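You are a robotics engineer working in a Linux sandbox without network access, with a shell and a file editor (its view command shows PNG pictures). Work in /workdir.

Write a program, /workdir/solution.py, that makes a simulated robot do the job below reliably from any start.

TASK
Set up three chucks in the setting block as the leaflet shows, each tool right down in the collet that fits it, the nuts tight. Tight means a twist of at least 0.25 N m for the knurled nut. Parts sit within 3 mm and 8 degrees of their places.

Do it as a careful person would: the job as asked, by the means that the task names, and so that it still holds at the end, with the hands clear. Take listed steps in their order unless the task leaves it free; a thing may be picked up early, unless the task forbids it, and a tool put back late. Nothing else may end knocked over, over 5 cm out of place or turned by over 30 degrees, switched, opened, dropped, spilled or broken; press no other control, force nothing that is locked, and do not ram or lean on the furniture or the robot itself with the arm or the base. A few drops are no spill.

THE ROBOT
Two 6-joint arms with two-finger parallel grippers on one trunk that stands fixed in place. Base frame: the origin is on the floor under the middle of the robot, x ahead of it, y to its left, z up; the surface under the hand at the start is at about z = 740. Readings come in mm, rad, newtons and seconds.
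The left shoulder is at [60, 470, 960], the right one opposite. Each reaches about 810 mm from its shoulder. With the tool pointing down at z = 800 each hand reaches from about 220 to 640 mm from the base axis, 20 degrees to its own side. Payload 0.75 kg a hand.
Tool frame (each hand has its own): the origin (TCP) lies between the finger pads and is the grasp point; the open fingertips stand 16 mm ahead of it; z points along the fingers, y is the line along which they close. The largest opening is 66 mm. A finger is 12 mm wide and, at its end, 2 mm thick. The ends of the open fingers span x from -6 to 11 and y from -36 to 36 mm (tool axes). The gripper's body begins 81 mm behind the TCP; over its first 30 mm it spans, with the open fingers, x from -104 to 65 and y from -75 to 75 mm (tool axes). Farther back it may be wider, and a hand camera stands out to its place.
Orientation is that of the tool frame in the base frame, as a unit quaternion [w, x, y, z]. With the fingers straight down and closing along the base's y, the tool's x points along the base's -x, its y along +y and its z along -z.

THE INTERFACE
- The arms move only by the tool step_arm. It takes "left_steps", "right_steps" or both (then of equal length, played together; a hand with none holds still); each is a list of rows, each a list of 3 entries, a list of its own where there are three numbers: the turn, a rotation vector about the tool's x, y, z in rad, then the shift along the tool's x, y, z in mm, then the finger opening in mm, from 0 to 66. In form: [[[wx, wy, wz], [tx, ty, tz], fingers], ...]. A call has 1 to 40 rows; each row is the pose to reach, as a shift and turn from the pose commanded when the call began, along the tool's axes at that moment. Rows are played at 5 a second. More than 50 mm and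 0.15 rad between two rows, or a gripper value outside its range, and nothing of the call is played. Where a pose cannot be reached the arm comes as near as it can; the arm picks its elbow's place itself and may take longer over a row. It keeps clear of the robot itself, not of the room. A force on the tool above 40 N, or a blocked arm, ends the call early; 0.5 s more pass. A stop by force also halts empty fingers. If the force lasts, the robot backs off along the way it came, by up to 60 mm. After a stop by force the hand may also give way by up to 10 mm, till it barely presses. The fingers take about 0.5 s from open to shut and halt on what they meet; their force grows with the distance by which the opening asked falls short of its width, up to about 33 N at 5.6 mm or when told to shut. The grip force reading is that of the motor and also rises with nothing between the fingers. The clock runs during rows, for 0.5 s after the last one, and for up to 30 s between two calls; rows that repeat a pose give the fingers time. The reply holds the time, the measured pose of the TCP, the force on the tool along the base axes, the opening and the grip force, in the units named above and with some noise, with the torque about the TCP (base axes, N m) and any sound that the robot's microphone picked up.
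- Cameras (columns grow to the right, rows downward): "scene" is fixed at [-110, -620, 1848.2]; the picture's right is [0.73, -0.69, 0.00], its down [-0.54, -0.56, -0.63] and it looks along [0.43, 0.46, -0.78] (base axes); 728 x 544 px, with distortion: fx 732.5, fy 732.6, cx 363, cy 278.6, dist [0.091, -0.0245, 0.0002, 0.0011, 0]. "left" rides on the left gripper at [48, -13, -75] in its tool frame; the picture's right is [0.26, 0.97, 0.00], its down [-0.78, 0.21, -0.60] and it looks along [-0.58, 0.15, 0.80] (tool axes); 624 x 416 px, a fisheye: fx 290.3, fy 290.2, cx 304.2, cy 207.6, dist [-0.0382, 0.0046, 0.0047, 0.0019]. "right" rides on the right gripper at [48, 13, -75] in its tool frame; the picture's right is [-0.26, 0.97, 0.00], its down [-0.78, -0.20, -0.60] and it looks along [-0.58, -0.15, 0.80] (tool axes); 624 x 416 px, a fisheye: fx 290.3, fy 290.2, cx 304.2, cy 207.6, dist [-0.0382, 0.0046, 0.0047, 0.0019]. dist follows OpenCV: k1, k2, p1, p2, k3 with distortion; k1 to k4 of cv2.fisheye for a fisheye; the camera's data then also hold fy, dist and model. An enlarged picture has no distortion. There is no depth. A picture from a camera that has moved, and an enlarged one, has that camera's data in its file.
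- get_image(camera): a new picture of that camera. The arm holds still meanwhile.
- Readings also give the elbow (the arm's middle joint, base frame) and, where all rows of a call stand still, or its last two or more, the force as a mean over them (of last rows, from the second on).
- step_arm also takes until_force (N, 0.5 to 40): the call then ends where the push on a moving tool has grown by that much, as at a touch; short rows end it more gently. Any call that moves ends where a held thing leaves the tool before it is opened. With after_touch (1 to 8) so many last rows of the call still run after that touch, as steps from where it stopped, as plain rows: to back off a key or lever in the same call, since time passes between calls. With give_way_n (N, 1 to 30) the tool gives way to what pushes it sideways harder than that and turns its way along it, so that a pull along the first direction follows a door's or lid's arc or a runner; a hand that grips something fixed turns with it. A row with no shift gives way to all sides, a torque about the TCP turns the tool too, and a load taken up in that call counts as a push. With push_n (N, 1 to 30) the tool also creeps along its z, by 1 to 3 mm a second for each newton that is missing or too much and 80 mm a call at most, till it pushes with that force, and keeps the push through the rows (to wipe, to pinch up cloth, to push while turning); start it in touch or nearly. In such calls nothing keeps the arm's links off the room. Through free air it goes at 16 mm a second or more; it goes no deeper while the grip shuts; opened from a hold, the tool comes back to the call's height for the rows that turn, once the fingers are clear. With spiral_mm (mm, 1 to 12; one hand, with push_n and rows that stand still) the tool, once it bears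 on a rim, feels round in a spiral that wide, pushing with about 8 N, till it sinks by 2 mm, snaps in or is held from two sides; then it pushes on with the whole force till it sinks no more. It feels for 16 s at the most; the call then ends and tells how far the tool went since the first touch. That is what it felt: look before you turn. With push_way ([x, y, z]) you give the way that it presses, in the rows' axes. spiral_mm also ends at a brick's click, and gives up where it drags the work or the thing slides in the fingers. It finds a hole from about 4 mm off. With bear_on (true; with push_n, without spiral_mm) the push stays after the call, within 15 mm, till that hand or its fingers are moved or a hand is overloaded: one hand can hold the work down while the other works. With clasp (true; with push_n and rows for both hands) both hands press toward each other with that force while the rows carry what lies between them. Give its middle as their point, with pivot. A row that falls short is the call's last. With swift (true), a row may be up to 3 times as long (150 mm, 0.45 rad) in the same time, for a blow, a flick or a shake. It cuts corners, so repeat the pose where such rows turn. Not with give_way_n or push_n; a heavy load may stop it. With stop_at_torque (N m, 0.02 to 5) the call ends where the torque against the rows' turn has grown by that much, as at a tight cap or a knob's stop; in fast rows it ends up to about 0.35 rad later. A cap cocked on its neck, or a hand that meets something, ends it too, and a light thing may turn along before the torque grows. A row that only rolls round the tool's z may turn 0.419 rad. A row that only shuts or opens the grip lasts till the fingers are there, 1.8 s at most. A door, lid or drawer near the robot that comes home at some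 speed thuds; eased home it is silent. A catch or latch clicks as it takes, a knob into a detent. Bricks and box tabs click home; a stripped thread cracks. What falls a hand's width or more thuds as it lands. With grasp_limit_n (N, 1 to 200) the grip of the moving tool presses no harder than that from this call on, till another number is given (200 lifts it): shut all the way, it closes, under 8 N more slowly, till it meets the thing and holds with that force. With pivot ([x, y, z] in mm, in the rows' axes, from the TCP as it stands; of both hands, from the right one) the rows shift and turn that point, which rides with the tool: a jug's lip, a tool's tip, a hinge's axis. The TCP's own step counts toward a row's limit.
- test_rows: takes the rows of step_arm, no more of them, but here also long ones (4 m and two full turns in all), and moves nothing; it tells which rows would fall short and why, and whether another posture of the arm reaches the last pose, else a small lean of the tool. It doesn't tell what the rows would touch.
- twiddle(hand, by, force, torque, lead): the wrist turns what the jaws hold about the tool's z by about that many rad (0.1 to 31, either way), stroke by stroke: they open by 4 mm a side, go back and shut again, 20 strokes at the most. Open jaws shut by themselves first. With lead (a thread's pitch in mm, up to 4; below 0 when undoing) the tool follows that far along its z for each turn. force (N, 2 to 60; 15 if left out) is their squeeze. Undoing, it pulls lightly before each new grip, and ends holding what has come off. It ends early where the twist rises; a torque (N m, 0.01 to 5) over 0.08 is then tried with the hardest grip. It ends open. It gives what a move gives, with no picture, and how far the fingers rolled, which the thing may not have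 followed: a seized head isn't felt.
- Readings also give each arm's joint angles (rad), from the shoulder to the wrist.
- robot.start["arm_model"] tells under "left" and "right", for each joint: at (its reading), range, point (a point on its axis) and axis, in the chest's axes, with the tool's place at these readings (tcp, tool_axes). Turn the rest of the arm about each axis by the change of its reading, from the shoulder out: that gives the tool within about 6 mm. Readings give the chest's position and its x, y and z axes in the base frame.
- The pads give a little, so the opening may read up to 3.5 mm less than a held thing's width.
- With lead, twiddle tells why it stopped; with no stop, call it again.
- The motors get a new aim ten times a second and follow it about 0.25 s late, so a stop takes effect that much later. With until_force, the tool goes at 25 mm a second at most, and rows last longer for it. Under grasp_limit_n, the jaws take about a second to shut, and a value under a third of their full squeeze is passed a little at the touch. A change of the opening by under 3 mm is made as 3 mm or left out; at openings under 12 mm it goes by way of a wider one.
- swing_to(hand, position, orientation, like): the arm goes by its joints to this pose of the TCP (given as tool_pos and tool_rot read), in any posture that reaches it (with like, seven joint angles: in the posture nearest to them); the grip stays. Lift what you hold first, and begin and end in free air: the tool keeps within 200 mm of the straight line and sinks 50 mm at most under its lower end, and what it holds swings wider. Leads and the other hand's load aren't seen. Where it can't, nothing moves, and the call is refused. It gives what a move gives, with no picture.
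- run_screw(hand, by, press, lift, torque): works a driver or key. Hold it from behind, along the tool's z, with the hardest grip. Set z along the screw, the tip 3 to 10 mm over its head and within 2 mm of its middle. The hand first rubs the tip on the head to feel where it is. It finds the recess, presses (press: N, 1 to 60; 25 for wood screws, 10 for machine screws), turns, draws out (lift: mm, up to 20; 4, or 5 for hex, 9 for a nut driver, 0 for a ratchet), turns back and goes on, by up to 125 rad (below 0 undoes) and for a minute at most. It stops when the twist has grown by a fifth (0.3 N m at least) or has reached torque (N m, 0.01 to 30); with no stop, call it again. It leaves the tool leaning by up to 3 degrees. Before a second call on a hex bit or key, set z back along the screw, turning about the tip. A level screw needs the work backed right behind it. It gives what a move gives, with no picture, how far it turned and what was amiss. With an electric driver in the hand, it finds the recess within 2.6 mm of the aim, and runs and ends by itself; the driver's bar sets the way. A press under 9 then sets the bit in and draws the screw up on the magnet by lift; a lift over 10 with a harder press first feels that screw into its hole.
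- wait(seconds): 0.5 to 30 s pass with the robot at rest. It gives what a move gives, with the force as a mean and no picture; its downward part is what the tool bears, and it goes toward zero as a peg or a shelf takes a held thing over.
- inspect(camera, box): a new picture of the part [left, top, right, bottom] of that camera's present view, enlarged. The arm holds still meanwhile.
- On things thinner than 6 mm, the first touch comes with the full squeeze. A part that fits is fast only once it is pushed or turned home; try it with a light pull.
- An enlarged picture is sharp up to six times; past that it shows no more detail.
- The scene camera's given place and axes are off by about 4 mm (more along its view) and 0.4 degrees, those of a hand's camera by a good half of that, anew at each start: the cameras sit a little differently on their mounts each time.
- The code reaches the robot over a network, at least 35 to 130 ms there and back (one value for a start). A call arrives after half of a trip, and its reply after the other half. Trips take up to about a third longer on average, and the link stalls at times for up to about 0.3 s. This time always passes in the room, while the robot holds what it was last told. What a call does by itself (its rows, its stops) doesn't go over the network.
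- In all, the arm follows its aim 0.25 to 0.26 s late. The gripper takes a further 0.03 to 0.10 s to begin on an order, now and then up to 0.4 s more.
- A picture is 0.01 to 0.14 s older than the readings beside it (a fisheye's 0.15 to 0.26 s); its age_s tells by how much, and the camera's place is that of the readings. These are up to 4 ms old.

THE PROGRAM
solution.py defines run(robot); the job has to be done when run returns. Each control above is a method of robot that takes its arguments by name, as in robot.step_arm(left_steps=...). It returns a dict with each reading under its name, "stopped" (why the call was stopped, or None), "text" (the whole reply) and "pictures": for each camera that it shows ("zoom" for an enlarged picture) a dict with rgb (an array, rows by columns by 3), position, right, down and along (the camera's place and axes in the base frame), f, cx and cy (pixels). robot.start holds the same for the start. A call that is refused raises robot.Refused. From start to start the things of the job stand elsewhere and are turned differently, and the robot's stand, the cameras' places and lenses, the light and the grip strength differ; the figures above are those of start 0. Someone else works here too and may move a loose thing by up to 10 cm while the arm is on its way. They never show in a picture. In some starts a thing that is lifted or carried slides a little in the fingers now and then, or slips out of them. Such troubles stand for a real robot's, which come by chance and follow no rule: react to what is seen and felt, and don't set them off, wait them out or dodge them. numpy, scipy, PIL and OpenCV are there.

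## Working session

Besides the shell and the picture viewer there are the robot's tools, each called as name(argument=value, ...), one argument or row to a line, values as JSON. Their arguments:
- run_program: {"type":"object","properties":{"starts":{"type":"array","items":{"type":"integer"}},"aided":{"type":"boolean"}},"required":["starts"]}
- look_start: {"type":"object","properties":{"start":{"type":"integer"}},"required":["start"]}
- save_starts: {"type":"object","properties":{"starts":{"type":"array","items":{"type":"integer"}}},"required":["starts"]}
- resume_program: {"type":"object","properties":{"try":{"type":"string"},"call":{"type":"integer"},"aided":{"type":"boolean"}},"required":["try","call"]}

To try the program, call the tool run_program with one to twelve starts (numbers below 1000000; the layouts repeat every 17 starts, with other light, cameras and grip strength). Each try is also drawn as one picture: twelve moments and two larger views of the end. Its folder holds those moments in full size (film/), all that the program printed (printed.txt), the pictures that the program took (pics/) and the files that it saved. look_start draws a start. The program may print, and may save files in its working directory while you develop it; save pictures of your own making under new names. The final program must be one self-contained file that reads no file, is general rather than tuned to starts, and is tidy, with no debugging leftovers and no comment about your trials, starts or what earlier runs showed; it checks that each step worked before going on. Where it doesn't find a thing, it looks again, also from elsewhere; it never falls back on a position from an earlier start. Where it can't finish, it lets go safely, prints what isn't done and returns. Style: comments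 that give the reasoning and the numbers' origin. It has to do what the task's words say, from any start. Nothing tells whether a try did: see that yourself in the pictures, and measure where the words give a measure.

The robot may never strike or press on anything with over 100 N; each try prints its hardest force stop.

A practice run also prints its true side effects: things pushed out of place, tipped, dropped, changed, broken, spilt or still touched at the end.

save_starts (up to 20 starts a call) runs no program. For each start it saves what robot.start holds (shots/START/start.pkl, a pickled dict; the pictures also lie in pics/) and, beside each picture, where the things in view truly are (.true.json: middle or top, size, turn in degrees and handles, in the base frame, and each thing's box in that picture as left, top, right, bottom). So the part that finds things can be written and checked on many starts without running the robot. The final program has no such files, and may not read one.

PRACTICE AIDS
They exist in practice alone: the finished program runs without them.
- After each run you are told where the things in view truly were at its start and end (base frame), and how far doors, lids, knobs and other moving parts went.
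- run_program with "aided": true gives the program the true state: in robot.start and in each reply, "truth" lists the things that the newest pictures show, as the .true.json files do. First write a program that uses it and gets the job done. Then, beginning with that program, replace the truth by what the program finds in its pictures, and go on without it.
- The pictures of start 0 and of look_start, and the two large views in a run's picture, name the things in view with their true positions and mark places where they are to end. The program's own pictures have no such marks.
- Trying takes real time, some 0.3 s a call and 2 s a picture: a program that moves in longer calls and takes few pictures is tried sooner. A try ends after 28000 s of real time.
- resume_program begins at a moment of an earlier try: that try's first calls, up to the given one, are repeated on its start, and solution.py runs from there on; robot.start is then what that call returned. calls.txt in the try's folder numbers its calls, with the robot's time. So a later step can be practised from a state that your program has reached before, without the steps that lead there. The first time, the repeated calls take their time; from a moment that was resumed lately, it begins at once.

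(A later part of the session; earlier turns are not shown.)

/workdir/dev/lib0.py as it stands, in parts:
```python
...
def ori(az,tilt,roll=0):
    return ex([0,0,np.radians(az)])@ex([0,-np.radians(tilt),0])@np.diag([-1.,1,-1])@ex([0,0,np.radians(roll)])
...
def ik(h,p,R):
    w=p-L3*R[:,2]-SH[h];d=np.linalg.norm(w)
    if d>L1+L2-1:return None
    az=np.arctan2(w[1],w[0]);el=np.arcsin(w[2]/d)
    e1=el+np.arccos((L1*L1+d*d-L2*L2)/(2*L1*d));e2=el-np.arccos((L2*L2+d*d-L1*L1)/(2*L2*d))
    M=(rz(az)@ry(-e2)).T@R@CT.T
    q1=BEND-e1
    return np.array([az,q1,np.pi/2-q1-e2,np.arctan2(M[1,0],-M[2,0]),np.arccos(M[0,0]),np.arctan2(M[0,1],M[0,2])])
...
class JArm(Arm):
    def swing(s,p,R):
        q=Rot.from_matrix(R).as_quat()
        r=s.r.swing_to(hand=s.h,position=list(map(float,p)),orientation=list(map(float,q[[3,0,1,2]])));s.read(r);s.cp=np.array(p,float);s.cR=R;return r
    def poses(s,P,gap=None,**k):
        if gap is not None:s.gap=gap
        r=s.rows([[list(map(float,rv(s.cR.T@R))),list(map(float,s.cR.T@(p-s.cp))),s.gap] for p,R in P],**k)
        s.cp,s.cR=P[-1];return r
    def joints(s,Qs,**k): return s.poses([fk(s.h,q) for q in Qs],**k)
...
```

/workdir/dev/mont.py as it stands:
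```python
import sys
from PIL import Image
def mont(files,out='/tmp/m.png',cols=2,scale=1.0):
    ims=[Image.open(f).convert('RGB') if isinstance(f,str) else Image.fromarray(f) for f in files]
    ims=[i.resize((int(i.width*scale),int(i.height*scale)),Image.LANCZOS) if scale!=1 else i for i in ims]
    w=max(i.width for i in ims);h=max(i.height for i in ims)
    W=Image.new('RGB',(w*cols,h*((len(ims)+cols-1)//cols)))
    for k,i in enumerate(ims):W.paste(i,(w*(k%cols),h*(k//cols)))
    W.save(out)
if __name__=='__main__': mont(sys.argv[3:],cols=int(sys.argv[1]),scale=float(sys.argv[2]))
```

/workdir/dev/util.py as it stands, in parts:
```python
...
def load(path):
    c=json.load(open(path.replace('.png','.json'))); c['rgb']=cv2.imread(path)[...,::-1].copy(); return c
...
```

View /tmp/m.png

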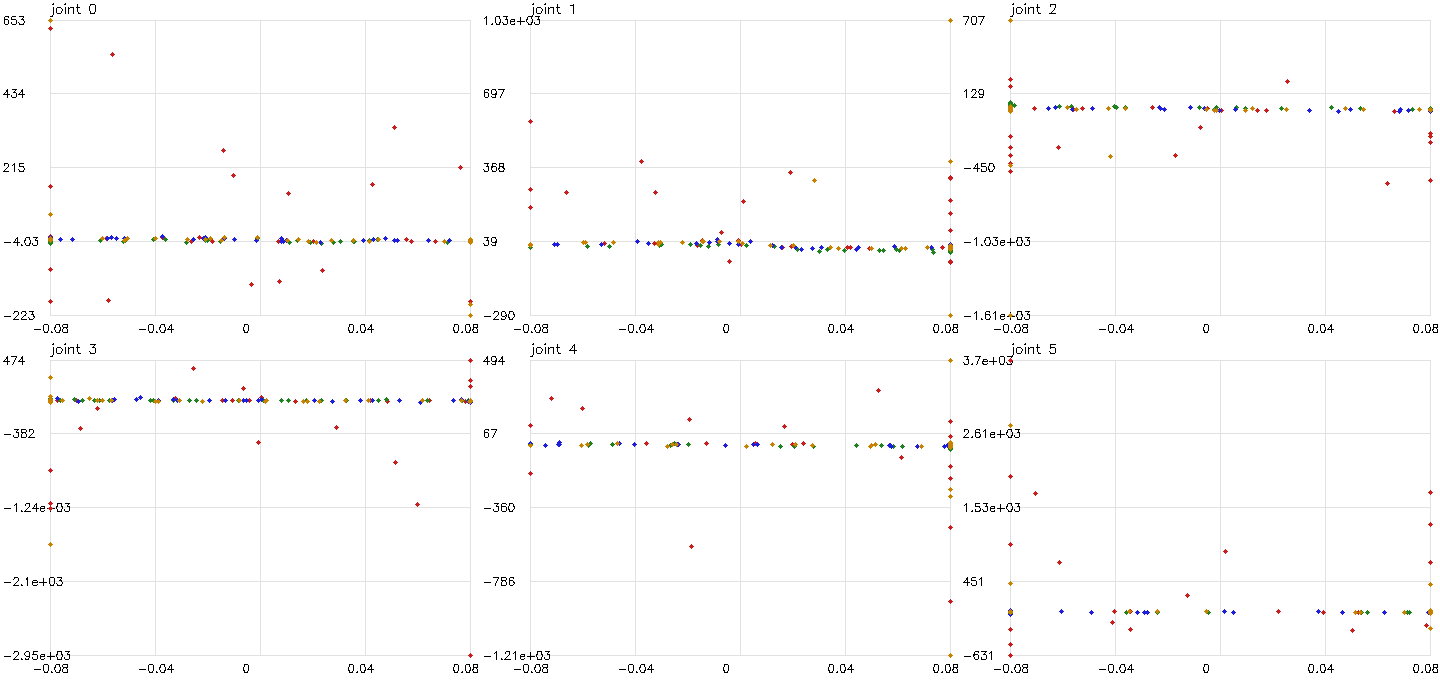

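```bash
cd /workdir; ls; wc -l dev/*.py; cat dev/lib0.py
```

```text
dev
pics
runs
shots
solution.py
start0
   26 dev/cal1.py
   34 dev/cal2.py
   53 dev/cal3.py
  103 dev/lib0.py
   10 dev/mont.py
   18 dev/plot.py
   28 dev/prof.py
   27 dev/sag.py
   71 dev/util.py
   66 dev/vis0.py
  436 total
import numpy as np, pickle, time, cv2
from scipy.spatial.transform import Rotation as Rot
np.set_printoptions(precision=1,suppress=True,linewidth=200)
LOG=[]
def Q(q): return Rot.from_quat([q[1],q[2],q[3],q[0]]).as_matrix()
def rv(R): return Rot.from_matrix(R).as_rotvec()
def ex(v): return Rot.from_rotvec(v).as_matrix()
def ori(az,tilt,roll=0):
    return ex([0,0,np.radians(az)])@ex([0,-np.radians(tilt),0])@np.diag([-1.,1,-1])@ex([0,0,np.radians(roll)])
class Arm:
    def __init__(s,robot,h):
        s.r=robot;s.h=h;s.gap=66;s.read(robot.start)
    def read(s,r):
        s.last=r;s.p=np.array(r[s.h+'_tool_pos']);s.R=Q(r[s.h+'_tool_rot']);s.q=np.array(r[s.h+'_joint angles']);s.F=np.array(r[s.h+'_wrist_force'])
    def rows(s,rows,**k):
        t=time.time();r=s.r.step_arm(**{s.h+'_steps':rows},**k);s.read(r);s.dt=time.time()-t
        return r
    def step(s,dp,w=(0,0,0),gap=None,v=40,hold=0,**k):
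        if gap is not None:s.gap=gap
        t=s.R.T@np.array(dp,float);w=s.R.T@np.array(w,float)
        n=int(min(40-hold,max(1,np.ceil(np.linalg.norm(t)/v),np.ceil(np.linalg.norm(w)/.13))))
        rows=[[list(map(float,w*i/n)),list(map(float,t*i/n)),s.gap] for i in range(1,n+1)]
        return s.rows(rows+[rows[-1]]*hold,**k)
    def go(s,p,R,it=1,**k):
        for _ in range(it):
            r=s.step(np.array(p)-s.p,rv(R@s.R.T),**k)
        return r
    def err(s,p,R): return s.p-p,np.degrees(rv(s.R@R.T))
def pic(robot,cam,box=None,tag=''):
    r=robot.get_image(camera=cam) if box is None else robot.inspect(camera=cam,box=box)
    c=r['pictures'][cam if box is None else 'zoom']
    LOG.append(dict(tag=tag,cam=cam,box=box,c={k:v for k,v in c.items() if k!='rgb'},r={k:v for k,v in r.items() if k not in('pictures','text')}))
    return c
def dump(): pickle.dump(LOG,open('log.pkl','wb'))
def camR(c): 
    R=np.array([c['right'],c['down'],c['along']],float).T
    u,_,v=np.linalg.svd(R); return u@v
def proj(c,P,R=None,t=None):
    R=camR(c) if R is None else R; t=np.array(c['position']) if t is None else t
    q=(np.asarray(P,float)-t)@R
    return projq(c,q)
def projq(c,q):
    m=c.get('model'); fy=c.get('fy',c['f'])
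    if m=='fisheye':
        r=np.hypot(q[...,0],q[...,1])+1e-12; th=np.arctan2(r,q[...,2]); k=c['dist']
        td=th*(1+k[0]*th**2+k[1]*th**4+k[2]*th**6+k[3]*th**8)
        x=q[...,0]/r*td;y=q[...,1]/r*td
    else:
        x=q[...,0]/q[...,2];y=q[...,1]/q[...,2]
        if m=='radial':
            k1,k2,p1,p2,k3=c['dist'];r2=x*x+y*y;g=1+k1*r2+k2*r2*r2+k3*r2**3
            x,y=x*g+2*p1*x*y+p2*(r2+2*x*x),y*g+p1*(r2+2*y*y)+2*p2*x*y
    return np.stack([c['f']*x+c['cx'],fy*y+c['cy']],-1)
def zoom_at(robot,cam,c,P,mm,tag=''):
    P=np.array(P,float);u=proj(c,P);d=np.linalg.norm(P-c['position']);h=mm*c['f']/d
    H,W=c['rgb'].shape[:2]
    return pic(robot,cam,[int(max(0,u[0]-h)),int(max(0,u[1]-h)),int(min(W,u[0]+h)),int(min(H,u[1]+h))],tag)
L1,L2,L3,BEND=305.85,300.,199.8,np.arctan2(300,59.55)
def rx(a):return ex([a,0,0])
def ry(a):return ex([0,a,0])
def rz(a):return ex([0,0,a])
CT=np.array([[0,0,1],[0,1,0],[-1,0,0.]])
SH={'left':np.array([60,470,960.]),'right':np.array([60,-470,960.])}
def fk(h,q):
    e1=BEND-q[1];e2=np.pi/2-q[1]-q[2]
    W=SH[h]+rz(q[0])@np.array([L1*np.cos(e1)+L2*np.cos(e2),0,L1*np.sin(e1)+L2*np.sin(e2)])
    R=rz(q[0])@ry(-e2)@rx(q[3])@ry(q[4])@rx(q[5])@CT
    return W+L3*R[:,2],R
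def ik(h,p,R):
    w=p-L3*R[:,2]-SH[h];d=np.linalg.norm(w)
    if d>L1+L2-1:return None
    az=np.arctan2(w[1],w[0]);el=np.arcsin(w[2]/d)
    e1=el+np.arccos((L1*L1+d*d-L2*L2)/(2*L1*d));e2=el-np.arccos((L2*L2+d*d-L1*L1)/(2*L2*d))
    M=(rz(az)@ry(-e2)).T@R@CT.T
    q1=BEND-e1
    return np.array([az,q1,np.pi/2-q1-e2,np.arctan2(M[1,0],-M[2,0]),np.arccos(M[0,0]),np.arctan2(M[0,1],M[0,2])])
def canon(h,q):
    q=np.array(q)[[0,1,3,4,5,6]];return q*([-1,1,1,-1,1,-1] if h=='left' else 1)
class JArm(Arm):
    def swing(s,p,R):
        q=Rot.from_matrix(R).as_quat()
        r=s.r.swing_to(hand=s.h,position=list(map(float,p)),orientation=list(map(float,q[[3,0,1,2]])));s.read(r);s.cp=np.array(p,float);s.cR=R;return r
    def poses(s,P,gap=None,**k):
        if gap is not None:s.gap=gap
        r=s.rows([[list(map(float,rv(s.cR.T@R))),list(map(float,s.cR.T@(p-s.cp))),s.gap] for p,R in P],**k)
        s.cp,s.cR=P[-1];return r
    def joints(s,Qs,**k): return s.poses([fk(s.h,q) for q in Qs],**k)
    @property
    def qi(s): return ik(s.h,s.p,s.R)
    @property
    def qr(s): return canon(s.h,s.q)
def jmove(a,q1,step=.1,hold=1,**k):
    q0=ik(a.h,a.cp,a.cR);n=int(np.ceil(max(np.abs(q1-q0).max()/.05,1)))
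    P=[fk(a.h,q0+(q1-q0)*i/n) for i in range(1,n+1)]
    P+=[P[-1]]*hold
    while P: r=a.poses(P[:40],**k);P=P[40:]
    return r
def lmove(a,p,R,v=35,hold=1,**k):
    w=rv(R@a.cR.T);p=np.array(p,float);n=int(np.ceil(max(np.linalg.norm(p-a.cp)/v,np.linalg.norm(w)/.11,1)))
    P=[(a.cp+(p-a.cp)*i/n,ex(w*i/n)@a.cR) for i in range(1,n+1)];P+=[P[-1]]*hold
    while P: r=a.poses(P[:40],**k);P=P[40:]
    return r
def truth(r): return r['truth']['things'] if isinstance(r['truth'],dict) else r['truth']
```

```bash
cd /workdir; cat dev/util.py dev/vis0.py dev/cal2.py dev/cal3.py
```

```text
import json,pickle,numpy as np,cv2
from scipy.spatial.transform import Rotation as Rot
from scipy.optimize import least_squares
def camR(c): 
    R=np.array([c['right'],c['down'],c['along']],float).T
    u,_,v=np.linalg.svd(R); return u@v
def proj(c,P,R=None,t=None):
    R=camR(c) if R is None else R; t=np.array(c['position']) if t is None else t
    q=(np.asarray(P,float)-t)@R
    return projq(c,q)
def projq(c,q):
    m=c.get('model'); fy=c.get('fy',c['f'])
    if m=='fisheye':
        r=np.hypot(q[...,0],q[...,1])+1e-12; th=np.arctan2(r,q[...,2]); k=c['dist']
        td=th*(1+k[0]*th**2+k[1]*th**4+k[2]*th**6+k[3]*th**8)
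        x=q[...,0]/r*td;y=q[...,1]/r*td
    else:
        x=q[...,0]/q[...,2];y=q[...,1]/q[...,2]
        if m=='radial':
            k1,k2,p1,p2,k3=c['dist'];r2=x*x+y*y;g=1+k1*r2+k2*r2*r2+k3*r2**3
            x,y=x*g+2*p1*x*y+p2*(r2+2*x*x),y*g+p1*(r2+2*y*y)+2*p2*x*y
    return np.stack([c['f']*x+c['cx'],fy*y+c['cy']],-1)
def corners(t):
    s=np.array(t['size'])/2;a=np.radians(t['yaw'])
    R=Rot.from_euler('z',a).as_matrix()
    return np.array([[i,j,k] for i in(-1,1) for j in(-1,1) for k in(-1,1)])*s@R.T+t['centre']
def pose_from_boxes(c,things):
    H,W=(416,624) if c.get('model')=='fisheye' else (544,728)
    T=[t for t in things if 'box' in t and t['tilt']==0 and t['box'][0]>1 and t['box'][1]>1 and t['box'][2]<W-2 and t['box'][3]<H-2]
    R0=camR(c);t0=np.array(c['position'])
    def res(x):
        R=Rot.from_rotvec(x[:3]).as_matrix()@R0;o=[]
        for t in T:
            p=proj(c,corners(t),R,t0+x[3:]);o+=list(np.r_[p.min(0),p.max(0)]-t['box'])
        return np.array(o)
    s=least_squares(res,np.zeros(6),loss='soft_l1',x_scale=[.01]*3+[3]*3)
    return s.x,res(s.x),T
def load(path):
    c=json.load(open(path.replace('.png','.json'))); c['rgb']=cv2.imread(path)[...,::-1].copy(); return c
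def ray(c,uv):
    uv=np.asarray(uv,float); x=(uv[...,0]-c['cx'])/c['f']; y=(uv[...,1]-c['cy'])/c.get('fy',c['f'])
    m=c.get('model')
    if m=='fisheye':
        td=np.hypot(x,y)+1e-12;th=td.copy();k=c['dist']
        for _ in range(8): th=td/(1+k[0]*th**2+k[1]*th**4+k[2]*th**6+k[3]*th**8)
        q=np.stack([x/td*np.sin(th),y/td*np.sin(th),np.cos(th)],-1)
    else:
        if m=='radial':
            k1,k2,p1,p2,k3=c['dist'];x0,y0=x,y
            for _ in range(10):
                r2=x*x+y*y;g=1+k1*r2+k2*r2*r2+k3*r2**3
                x,y=(x0-2*p1*x*y-p2*(r2+2*x*x))/g,(y0-p1*(r2+2*y*y)-2*p2*x*y)/g
        q=np.stack([x,y,np.ones_like(x)],-1)
    return q@camR(c).T
def onz(c,uv,z):
    d=ray(c,uv);t=np.array(c['position']);return t+d*((z-t[2])/d[...,2])[...,None]
def ortho(c,o,ex,ey,nx,ny,s):
    u,v=np.meshgrid((np.arange(nx)-nx//2)/s,(np.arange(ny)-ny//2)/s)
    P=np.array(o,float)+u[...,None]*np.array(ex,float)+v[...,None]*np.array(ey,float);m=proj(c,P).astype(np.float32)
    return cv2.remap(c['rgb'],m[...,0],m[...,1],cv2.INTER_CUBIC)
def grid(im,s,step=5,lab=10):
    im=im.copy();h,w=im.shape[:2];ov=im.copy()
    for k in range(-200,200):
        x=int(round(w//2+k*step*s));y=int(round(h//2+k*step*s))
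        if 0<=x<w:
            cv2.line(ov,(x,0),(x,h),(255,255,0),1)
            if (k*step)%lab==0:cv2.putText(im,str(k*step),(x+2,12),0,.4,(255,0,0));cv2.putText(ov,str(k*step),(x+2,12),0,.4,(255,0,0))
        if 0<=y<h:
            cv2.line(ov,(0,y),(w,y),(255,255,0),1)
            if (k*step)%lab==0:cv2.putText(im,str(k*step),(2,y-2),0,.4,(255,0,0));cv2.putText(ov,str(k*step),(2,y-2),0,.4,(255,0,0))
    return cv2.addWeighted(im,.75,ov,.25,0)
import numpy as np,cv2,sys,glob
sys.path.insert(0,'/workdir/dev')
from util import *
from mont import mont
from lib0 import fk,ik,canon,Q,rv,ex,rx,ry,rz,SH,ori
def segs(a,b,step=8.,K=5):
    a,b=np.array(a,float),np.array(b,float);G=max(1,int(round(np.linalg.norm(b-a)/step)))
    t=(np.arange(G*K)+.5)/(G*K);return (a+t[:,None]*(b-a)).reshape(G,K,3)
def arc(r,z,a0,a1,G,K=5,c=(0,0)):
    t=a0+(a1-a0)*(np.arange(G*K)+.5)/(G*K);return np.stack([c[0]+r*np.cos(t),c[1]+r*np.sin(t),0*t+z],-1).reshape(G,K,3)
BP=dict(L=108,W=28,H=32,pitch=75,r=12.7,fl=10.6,ch=.5,FW=45)
def block_edges(eye,b=BP):
    """block frame: x across (away from robot), y along, z=0 top"""
    L,W,H=b['L'],b['W'],b['H'];E=[];S=[]
    C=[(-W,-L),(W,-L),(W,L),(-W,L)]
    for i in range(4):
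        p,q=np.r_[C[i],0],np.r_[C[(i+1)%4],0];e=segs(p+(q-p)*.02,q-(q-p)*.02,np.linalg.norm(q-p)/(6 if i%2==0 else 20));E.append(e);S+=[0]*len(e)
    for y in (-b['pitch'],0,b['pitch']):
        o=[]
        for r,fl,z in((b['r'],b['fl'],-b['ch']),(b['r']+b['ch'],b['fl']+b['ch'],0)):
            a=np.arccos(fl/r);h=r*np.sin(a)*.85
            o.append(np.concatenate([segs((fl,y-h,z),(fl,y+h,z),h),arc(r,z,a+.05,np.pi-a-.05,5,c=(0,y)),segs((-fl,y+h,z),(-fl,y-h,z),h),arc(r,z,np.pi+a+.05,2*np.pi-a-.05,5,c=(0,y))]))
        face=np.einsum('gi,gi->g',np.cross(o[1][:,2]-o[0][:,2],o[0][:,-1]-o[0][:,0]),eye-o[0][:,2])<0
        E.append(np.where(face[:,None,None],o[0],o[1]));S+=[1]*14
    return np.concatenate(E),np.array(S)
def prep(c):
    c['im']=cv2.GaussianBlur(np.sqrt(c['rgb'].astype(np.float32)/255+.02),(0,0),.6);return c
def match(c,uv,sign,w,pull=1.0):
    t=uv[:,-1]-uv[:,0];t/=np.linalg.norm(t,axis=1)[:,None]+1e-9;n=np.stack([-t[:,1],t[:,0]],1)
    st=max(.5,w/12);o=np.arange(-w-1.5,w+1.51,st)
    m=(uv[:,:,None]+o[None,None,:,None]*n[:,None,None]).astype(np.float32);G,K,N=m.shape[:3]
    p=cv2.remap(c['im'],m.reshape(G*K,N,2),None,cv2.INTER_LINEAR,borderMode=cv2.BORDER_REPLICATE).reshape(G,K,N,3).mean(1)
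    k=max(1,int(round(1/st)));d=p[:,2*k:]-p[:,:-2*k];o=o[k:-k]
    g=np.linalg.norm(d,axis=2);g=np.where((sign[:,None]*d.sum(2))<0,0,g)
    pk=np.zeros_like(g);pk[:,1:-1]=np.where((g[:,1:-1]>=g[:,2:])&(g[:,1:-1]>g[:,:-2]),g[:,1:-1],0)
    i=np.argmax(pk*np.exp(-pull*(o/w)**2),1).clip(1,len(o)-2);a=np.arange(G)
    g0,g1,g2=g[a,i-1],g[a,i],g[a,i+1];off=o[i]+st*np.clip((g2-g0)/(2*(2*g1-g0-g2)+1e-9),-.5,.5)
    H,W=c['im'].shape[:2];mid=uv.mean(1);ok=(mid[:,0]>3)&(mid[:,0]<W-4)&(mid[:,1]>3)&(mid[:,1]<H-4)
    if c.get('model')=='fisheye':ok&=np.hypot(mid[:,0]-c['cx'],mid[:,1]-c['cy'])<300
    return n,mid+off[:,None]*n,np.where(ok,pk[a,i],0),ok
def fit(cs,model,x,sig,ws):
    """model(x,c)->(points in camera frame (G,K,3),sign)"""
    x=np.array(x,float);x0=x.copy();sig=np.array(sig,float)
    for w in ws:
        M=[];
        for c in cs:
            q,s=model(x,c);M.append(match(c,projq(c,q),s,w))
        n,tgt,g,ok=[np.concatenate(z) for z in zip(*M)]
        res=lambda x:np.einsum('gi,gi->g',np.concatenate([projq(c,model(x,c)[0]).mean(1) for c in cs])-tgt,n)
        r=res(x);J=np.stack([(res(x+np.eye(len(x))[k]*sig[k]*1e-3)-r)/1e-3 for k in range(len(x))],1)
        J[np.abs(J).max(1)>3e3*max(1,np.median(np.abs(J).max(1))/30)]=0
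        d=np.zeros(len(x));w0=np.clip(g/.05,0,1)**2
        for sc in (w/2,w/3,w/4,w/5):
            sc=max(sc,.5);e=r+J@d;wt=w0/(1+(e/sc)**2)**2/sc**2/4
            Hs=(J.T*wt)@J+np.eye(len(x));d=-np.linalg.solve(Hs,(J.T*wt)@r+(x-x0)/sig)
        x=x+d*sig
    e=r+J@d;good=(np.abs(e)<1)&(g>.025)
    return x,dict(n=int(good.sum()),seen=int(ok.sum()),rms=float(np.sqrt(np.mean(e[good]**2))) if good.any() else 9,sd=np.sqrt(np.diag(np.linalg.inv(Hs)))*sig,good=good)
def draw(c,q,good=None,s=1):
    im=cv2.resize(c['rgb'],None,fx=s,fy=s,interpolation=cv2.INTER_CUBIC);uv=projq(c,q)
    for i,u in enumerate(uv):
        if np.abs(u).max()<3000:cv2.polylines(im,[(((u+.5)*s-.5)*16).astype(np.int32)],False,(0,255,0) if good is None or good[i] else (255,0,0),1,cv2.LINE_AA,4)
    return im
def loadrun(d):
    L=pickle.load(open(d+'/log.pkl','rb'));f=[p for p in sorted(glob.glob(d+'/pics/*.png')) if not p.split('/')[-1].startswith('000')]
    return L,f
import sys;sys.path.insert(0,'dev')
from vis0 import *
np.set_printoptions(precision=2,suppress=True,linewidth=200)
def campose(c,B,yaw,R0,t0,search=True):
    Rb=rz(yaw);E,s=block_edges((t0-B)@Rb);E=E@Rb.T+B
    def model(x,c):
        R=ex(x[:3])@R0;t=t0+x[3:6];return (E-t)@R,s
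    starts=[np.zeros(6)]
    if search:
        g=cv2.GaussianBlur(c['im'].mean(2),(0,0),2.)
        hole=np.array([[0,y,0] for y in(-75,0,75)]);an=np.arange(8)*np.pi/4;ring=hole[:,None]+np.stack([19*np.cos(an),21*np.sin(an),0*an],1)
        inn=hole[:,None]+np.stack([5*np.cos(an),6*np.sin(an),0*an],1)
        P=np.stack([inn,ring])@Rb.T+B
        X=np.array([[*(R0@np.radians([a,b,r])),*(R0[:,2]*z)] for a in np.arange(-9,9.1,.75) for b in np.arange(-9,9.1,.75) for r in(-6,-3,0,3,6) for z in(-15,0,15)])
        Rs=Rot.from_rotvec(X[:,:3]).as_matrix()@R0
        q=np.einsum('hpi,hij->hpj',P.reshape(1,-1,3)-t0-X[:,None,3:],Rs);uv=projq(c,q).astype(np.float32)
        v=cv2.remap(g,uv,None,cv2.INTER_LINEAR,borderMode=cv2.BORDER_REPLICATE).reshape(-1,2,3,8)
        sc=np.clip(np.sort(v[:,1],2)[:,:,1]-v[:,0].max(2),0,.3).sum(1)
        starts=X[np.argsort(-sc)[:4]]
    x,i=max((fit([c],model,x,[.05]*3+[15]*3,[10,6,4,2,2]) for x in starts),key=lambda z:z[1]['n'])
    R=ex(x[:3])@R0;t=t0+x[3:6];R0,t0=R,t;E,s=block_edges((t0-B)@Rb);E=E@Rb.T+B
    x,i=fit([c],model,np.zeros(6),[.05]*3+[15]*3,[2,2]);i['q']=model(x,c)[0]
    return ex(x[:3])@R0,t0+x[3:6],i
if __name__=='__main__':
  for d,B,yaw in(('runs/008_start13',[541.5,-4,780],0),('runs/008_start6',[543,-50,780],.01)):
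    L,f=loadrun(d);f=f[1:];B=np.array(B,float);out=[];o=[]
    for l,p in zip(L,f):
        if l['tag']!='cal':continue
        c=prep(load(p));R0=camR(c);t0=np.array(c['position'])
        R,t,i=campose(c,B,yaw,R0,t0);h=l['cam']
        out.append(dict(h=h,l=l,R=R,t=t,R0=R0,t0=t0,n=i['n'],seen=i['seen'],sd=i['sd'],file=p))
        if len(out)%12==0:print(h,i['n'],i['seen'],'%.2f'%i['rms'],np.degrees(rv(R@R0.T)),t-t0,np.degrees(i['sd'][:3]),i['sd'][3:]);o.append(draw(c,i['q'],i['good']))
    pickle.dump(out,open(d+'/poses.pkl','wb'));print([x['n'] for x in out])
  mont(o[:6],cols=3)
import sys;sys.path.insert(0,'dev')
from vis0 import *
from lib0 import BEND
np.set_printoptions(precision=2,suppress=True,linewidth=200)
def getdata(d,B,yaw):
    D=[];B=np.array(B,float)
    prev={};st=pickle.load(open('shots/%d/start.pkl'%int(d.split('start')[1]),'rb'))
    for o in pickle.load(open(d+'/poses.pkl','rb')):
        h=o['h'];Rs=Q(st[h+'_tool_rot']);c0=st['pictures'][h];MR=Rs.T@camR(c0);Mt=Rs.T@(c0['position']-st[h+'_tool_pos']);Rt=o['R0']@MR.T;q=ik(h,o['t0']-Rt@Mt,Rt)
        if q is None:continue
        o['q']=q;o['dir']=np.sign(q-prev.get(h,q));o['dq']=q-prev.get(h,q);prev[h]=q
        if o['n']<60:continue
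        c=prep(load(o['file']));Rb=rz(yaw);E,s=block_edges((o['t']-B)@Rb)
        uv=projq(c,(E@Rb.T+B-o['t'])@o['R']);n,tgt,g,ok=match(c,uv,s,2)
        good=(np.abs(np.einsum('gi,gi->g',uv.mean(1)-tgt,n))<1)&(g>.025);del c['im'],c['rgb']
        o.update(c=c,E=E[good],nn=n[good],tgt=tgt[good]);D.append(o)
    return D
def grav(q):
    # moment arms
    e1=BEND-q[1];e2=np.pi/2-q[1]-q[2];p,R=fk('left',q);u=np.array([np.cos(q[0]),np.sin(q[0]),0]);z=R[:,2]
    a3=rz(q[0])@ry(-e2);ax4=a3[:,0];ax5=(a3@rx(q[3]))[:,1];g=np.array([0,0,-1.])
    hz=z@u
    return np.array([0,(.9*np.cos(e1)+.6*np.cos(e2)+.15*hz),.6*np.cos(e2)+.15*hz,np.cross(z,g)@ax4,np.cross(z,g)@ax5,np.cross(-R[:,0],g)@z])
def true_cam(o,dq,m):
    p0,R0=fk(o['h'],o['q']);p1,R1=fk(o['h'],o['q']+dq);E=R1@R0.T
    R=E@o['R0'];return R@ex(m[:3]),p1+E@(o['t0']-p0)+R@m[3:]
def resid(o,dq,m,B,yaw):
    R,t=true_cam(o,dq,m);return np.einsum('gi,gi->g',projq(o['c'],(o['E']@rz(yaw).T+B-t)@R).mean(1)-o['tgt'],o['nn'])
def solve(D,B,yaw,feat,sig):
    nf=len(sig)
    def un(x,o):
        y=x[4+(o['h']=='left')*(12+nf):][:12+nf];return y[:6]+feat(o)@y[12:],y[6:12],B+x[:3],yaw+x[3]
    S=np.r_[8,8,2,.02,np.tile(np.r_[[.03]*6,[.004]*3,[2]*3,sig],2)]
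    for o in D:o['f']=None
    f=lambda x:np.concatenate([resid(o,*un(x*S,o))/.6 for o in D]+[x])
    x=np.zeros(len(S))
    for sc in(50,20,8,4,2,2,2,2):
        r=f(x);J=np.stack([(f(x+1e-4*e)-r)/1e-4 for e in np.eye(len(S))],1);w=1/(1+(r/sc)**2);w[-len(S):]=1
        x=x-np.linalg.solve((J.T*w)@J,(J.T*w)@r)
    x=x*S
    rr=[resid(o,*un(x,o)) for o in D]
    print(' block',x[:4])
    for k,h in enumerate(('right','left')):
        y=x[4+k*(12+nf):][:12+nf];print(' ',h,'rms %.2f'%np.sqrt(np.mean(np.concatenate([r for r,o in zip(rr,D) if o['h']==h and np.abs(r).mean()<3])**2)),'out',sum(np.abs(r).mean()>3 for r,o in zip(rr,D) if o['h']==h),'off',y[:6]*1e3,'cam',y[6:9]*1e3,y[9:12],'x',y[12:]*1e3)
    return x,un
if __name__=='__main__':
  for d,B,yaw in(('runs/008_start13',[541.5,-4,780],0),('runs/008_start6',[543,-50,780],.01)):
    D=getdata(d,B,yaw);B=np.array(B,float);print(d,len(D))
    for o in D:o['g']=grav(o['q'])
    solve(D,B,yaw,lambda o:np.zeros((6,0)),[])
    solve(D,B,yaw,lambda o:np.diag(o['g'])[:,1:],[.03]*5)
    solve(D,B,yaw,lambda o:np.hstack([np.diag(o['g'])[:,1:],np.diag(o['dir'])]),[.03]*5+[.01]*6)
    solve(D,B,yaw,lambda o:np.hstack([np.diag(o['g'])[:,1:],np.diag(np.tanh(o['g']*20))[:,3:],np.diag(o['dir'])]),[.03]*5+[.01]*9)
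```

View /workdir/start0/pics/000_scene.png

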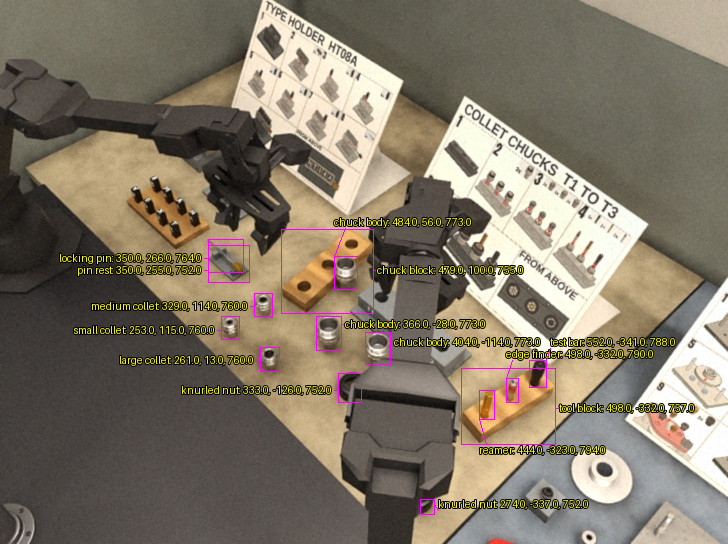

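```bash
cd /workdir; cat dev/mont.py dev/prof.py; ls runs runs/008_start13/pics | head -60; python3 - <<'E'
import json,pickle
t=json.load(open('shots/2/pics/000_scene.true.json')) if __import__('os').path.exists('shots/2/pics/000_scene.true.json') else None
print(t)
s=pickle.load(open('shots/2/start.pkl','rb'));print(s.keys())
E
ls shots/2 shots/2/pics
```

```text
import sys
from PIL import Image
def mont(files,out='/tmp/m.png',cols=2,scale=1.0):
    ims=[Image.open(f).convert('RGB') if isinstance(f,str) else Image.fromarray(f) for f in files]
    ims=[i.resize((int(i.width*scale),int(i.height*scale)),Image.LANCZOS) if scale!=1 else i for i in ims]
    w=max(i.width for i in ims);h=max(i.height for i in ims)
    W=Image.new('RGB',(w*cols,h*((len(ims)+cols-1)//cols)))
    for k,i in enumerate(ims):W.paste(i,(w*(k%cols),h*(k//cols)))
    W.save(out)
if __name__=='__main__': mont(sys.argv[3:],cols=int(sys.argv[1]),scale=float(sys.argv[2]))
import sys;sys.path.insert(0,'dev')
from vis0 import *
np.set_printoptions(precision=2,suppress=True,linewidth=200)
def circles(o,eye,C,R=np.eye(3)):
    a=np.arctan2(*((eye-o)@R)[1::-1]);E=[]
    for r,z,k in C:
        E.append(arc(r,z,a-k*np.pi,a+k*np.pi,int(24*k)) if k>0 else arc(r,z,a+np.pi+k*np.pi,a+np.pi-k*np.pi,int(-24*k)))
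    return np.concatenate(E)@R.T+o
def view(d,name,idx,top,C,sc=9,h=90,w=60):
    L,f=loadrun(d);f=f[1:];i=[k for k,l in enumerate(L) if l['tag']==name][idx];c=prep(load(f[i]));eye=np.array(c['position']);t=L[i]['t']
    z0=t['foot_top_z'][0]
    def model(x,c):
        E=circles(np.r_[x[:2],z0],eye,top);return (E-eye)@camR(c),np.zeros(len(E))
    x,inf=max((fit([c],model,[t['centre'][0]+i,t['centre'][1]+j],[10,10],[8,5,3,2]) for i in range(-12,13,2) for j in range(-20,21,3)),key=lambda z:z[1]['n']-z[1]['rms'])
    o=np.r_[x,z0];v=o+[0,0,t['size'][2]/2]-eye;D=np.linalg.norm(v);v/=D;ex_=np.cross(v,[0,0,1]);ex_/=np.linalg.norm(ex_);ey=np.cross(v,ex_)
    print(name,x-t['centre'][:2],inf['n'],inf['seen'],'elev',np.degrees(np.arcsin(-v[2])))
    c2=dict(c);c2['rgb']=(255*(c['rgb']/255.)**(.5 if 'nut' in name or 'bar' in name else 1)).astype(np.uint8)
    mid=o+[0,0,t['size'][2]/2];im=ortho(c2,mid,ex_,ey,w*sc,h*sc,sc)
    def pp(P):
        q=P-eye;q=q*(D/(q@v))[...,None];return np.stack([q@ex_*sc+w*sc//2,q@ey*sc+h*sc//2],-1)
    for u in pp(circles(o,eye,C+top))[::2]:cv2.polylines(im,[(u*16).astype(np.int32)],False,(255,0,0),1,cv2.LINE_AA,4)
    return im
if __name__=='__main__':
    d='runs/008_start6'
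    o=[view(d,'chuck body',1,[(19,66,1)],[(16,66,1),(21,51.5,.5),(21,44,.45),(21,38,.45),(21,30,.45),(12.5,0,.5)]),
    view(d,'large collet',0,[(8,39.3,1)],[(12.5,39,1),(12.5,34,.5),(16,33,.7),(16,28,.5),(15.5,25,.5),(11.5,0,.5)]),
    view(d,'knurled nut',0,[(14.5,24,1)],[(24,20,.8),(25,19,.5),(25,0,.5)])]
    mont(o,cols=3)
runs:
002_start2
003_start2
004_start13
004_start6
005_start13
006_start13
007_start13
007_start6
008_start13
008_start6
009_start13

runs/008_start13/pics:
000_left.json
000_left.png
000_right.json
000_right.png
000_scene.json
000_scene.png
006_scene.json
006_scene.png
007_zoom.json
007_zoom.png
008_zoom.json
008_zoom.png
009_zoom.json
009_zoom.png
010_zoom.json
010_zoom.png
011_zoom.json
011_zoom.png
012_zoom.json
012_zoom.png
013_zoom.json
013_zoom.png
014_zoom.json
014_zoom.png
015_zoom.json
015_zoom.png
016_zoom.json
016_zoom.png
017_zoom.json
017_zoom.png
018_zoom.json
018_zoom.png
019_zoom.json
019_zoom.png
020_zoom.json
020_zoom.png
021_zoom.json
021_zoom.png
025_left.json
025_left.png
027_left.json
027_left.png
029_left.json
029_left.png
032_left.json
032_left.png
{'time_s': 0.0, 'things': [{'name': 'chuck body', 'centre': [602.0, 43.0, 773.0], 'size': [42.0, 42.0, 66.0], 'yaw': 144.0, 'tilt': 0, 'foot_top_z': [740.0, 806.0], 'box': [395, 296, 425, 343]}, {'name': 'small collet', 'centre': [458.0, 104.0, 760.0], 'size': [32.0, 32.0, 40.0], 'yaw': 34.0, 'tilt': 0, 'foot_top_z': [740.0, 780.0], 'box': [292, 306, 315, 337]}, {'name': 'edge finder', 'centre': [543.0, -201.0, 790.0], 'size': [13.0, 13.0, 88.0], 'yaw': -70.0, 'tilt': 0, 'foot_top_z': [746.0, 834.0], 'box': [434, 429, 447, 470]}, {'name': 'chuck body', 'centre': [597.0, 272.0, 773.0], 'size': [42.0, 42.0, 66.0], 'yaw': -84.0, 'tilt': 0, 'foot_top_z': [740.0, 806.0], 'box': [347,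 214, 373, 256]}, {'name': 'medium collet', 'centre': [330.0, 214.0, 760.0], 'size': [32.0, 32.0, 40.0], 'yaw': 8.0, 'tilt': 0, 'foot_top_z': [740.0, 780.0], 'box': [193, 279, 216, 309]}, {'name': 'reamer', 'centre': [492.0, -220.0, 794.0], 'size': [14.0, 14.0, 96.0], 'yaw': -70.0, 'tilt': 0, 'foot_top_z': [746.0, 842.0], 'box': [396, 446, 410, 497]}, {'name': 'chuck body', 'centre': [481.0, 266.0, 773.0], 'size': [42.0, 42.0, 66.0], 'yaw': 106.0, 'tilt': 0, 'foot_top_z': [740.0, 806.0], 'box': [279, 228, 306, 271]}, {'name': 'large collet', 'centre': [436.0, 5.0, 760.0], 'size': [32.0, 32.0, 40.0], 'yaw': -156.0, 'tilt': 0, 'foot_top_z': [740.0, 780.0], 'box': [293, 355, 317, 388]}, {'name': 'test bar', 'centre': [595.0, -182.0, 788.0], 'size': [20.0, 20.0, 84.0], 'yaw': -70.0, 'tilt': 0, 'foot_top_z': [746.0, 830.0], 'box': [465, 404, 486, 448]}, {'name': 'knurled nut', 'centre': [325.0, 24.0, 752.0], 'size': [50.0, 50.0, 24.0], 'yaw': -61.0, 'tilt': 0, 'foot_top_z': [740.0, 764.0], 'box': [201, 367, 241, 405]}, {'name': 'knurled nut', 'centre': [385.0, -61.0, 752.0], 'size': [50.0, 50.0, 24.0], 'yaw': -94.0, 'tilt': 0, 'foot_top_z': [740.0, 764.0], 'box': [259, 402, 300, 443]}, {'name': 'knurled nut', 'centre': [373.0, -149.0, 752.0], 'size': [50.0, 50.0, 24.0], 'yaw': 47.0, 'tilt': 0, 'foot_top_z': [740.0, 764.0], 'box': [262, 457, 306, 505]}, {'name': 'locking pin', 'centre': [400.0, 366.0, 764.0], 'size': [108.0, 14.0, 14.0], 'yaw': -90.0, 'tilt': 0, 'foot_top_z': [757.0, 771.0]}, {'name': 'pin rest', 'centre': [400.0, 355.0, 752.0], 'size': [80.0, 40.0, 24.0], 'yaw': -90.0, 'tilt': 0, 'foot_top_z': [740.0, 764.0], 'box': [228, 255, 241, 262]}, {'name': 'letter t type', 'centre': [367.0, 481.0, 767.0], 'size': [14.0, 14.0, 43.0], 'yaw': -90.0, 'tilt': 0, 'foot_top_z':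 [746.0, 789.0]}, {'name': 'chuck block', 'centre': [525.0, 182.0, 755.0], 'size': [60.0, 200.0, 30.0], 'yaw': -90.0, 'tilt': 0, 'foot_top_z': [740.0, 770.0], 'box': [266, 255, 399, 317]}]}
dict_keys(['stopped', 'text', 'clock', 'left_tool_pos', 'left_tool_rot', 'left_wrist_force', 'left_ft_torque', 'left_finger_gap', 'left_finger_force', 'left_joint angles', 'left_elbow', 'right_tool_pos', 'right_tool_rot', 'right_wrist_force', 'right_ft_torque', 'right_finger_gap', 'right_finger_force', 'right_joint angles', 'right_elbow', 'chest position', 'chest axes', 'pictures', 'arm_model'])
shots/2:
pics
start.pkl

shots/2/pics:
000_left.json
000_left.png
000_left.true.json
000_right.json
000_right.png
000_right.true.json
000_scene.json
000_scene.png
000_scene.true.json
```

```bash
cd /workdir; cat dev/lib0.py > solution.py; cat >> solution.py <<'E'
def run(robot):
    f=open('out.txt','w')
    a=JArm(robot,'right')
    a.swing(np.array([450,-100,900.]),ori(35,45))
    def rep(t):
        print(t,(a.qi-ik(a.h,a.cp,a.cR))*1e3,(a.qi-q0)*1e3,a.p-a.cp,a.F,a.last['clock'],file=f)
    q0=ik(a.h,a.cp,a.cR)
    rep('swing')
    for i in range(4):a.poses([(a.cp,a.cR)]);rep('zero')
    for i in range(6):a.poses([(a.cp+[0,0,-.01],a.cR)]);rep('tiny')
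    for i in range(12):a.poses([(a.cp+[0,0,-.3],a.cR)]);rep('.3  ')
    for i in range(8):a.poses([(a.cp+[0,0,-.3*k],a.cR) for k in range(1,6)]);rep('5x.3')
    for i in range(8):a.poses([(a.cp+[0,0,-3],a.cR)]);rep('3   ')
    for i in range(8):a.poses([(a.cp+[0,0,-.5*k],a.cR) for k in range(1,7)]);rep('6x.5')
    for j in (3,4,5,0):
      q0=ik(a.h,a.cp,a.cR)
      for s in (1,-1):
        for i in range(12):
            q=ik(a.h,a.cp,a.cR);q[j]+=s*.002;a.joints([q]);rep('j%d %+d'%(j,s))
E
```

```text
(no output)
```

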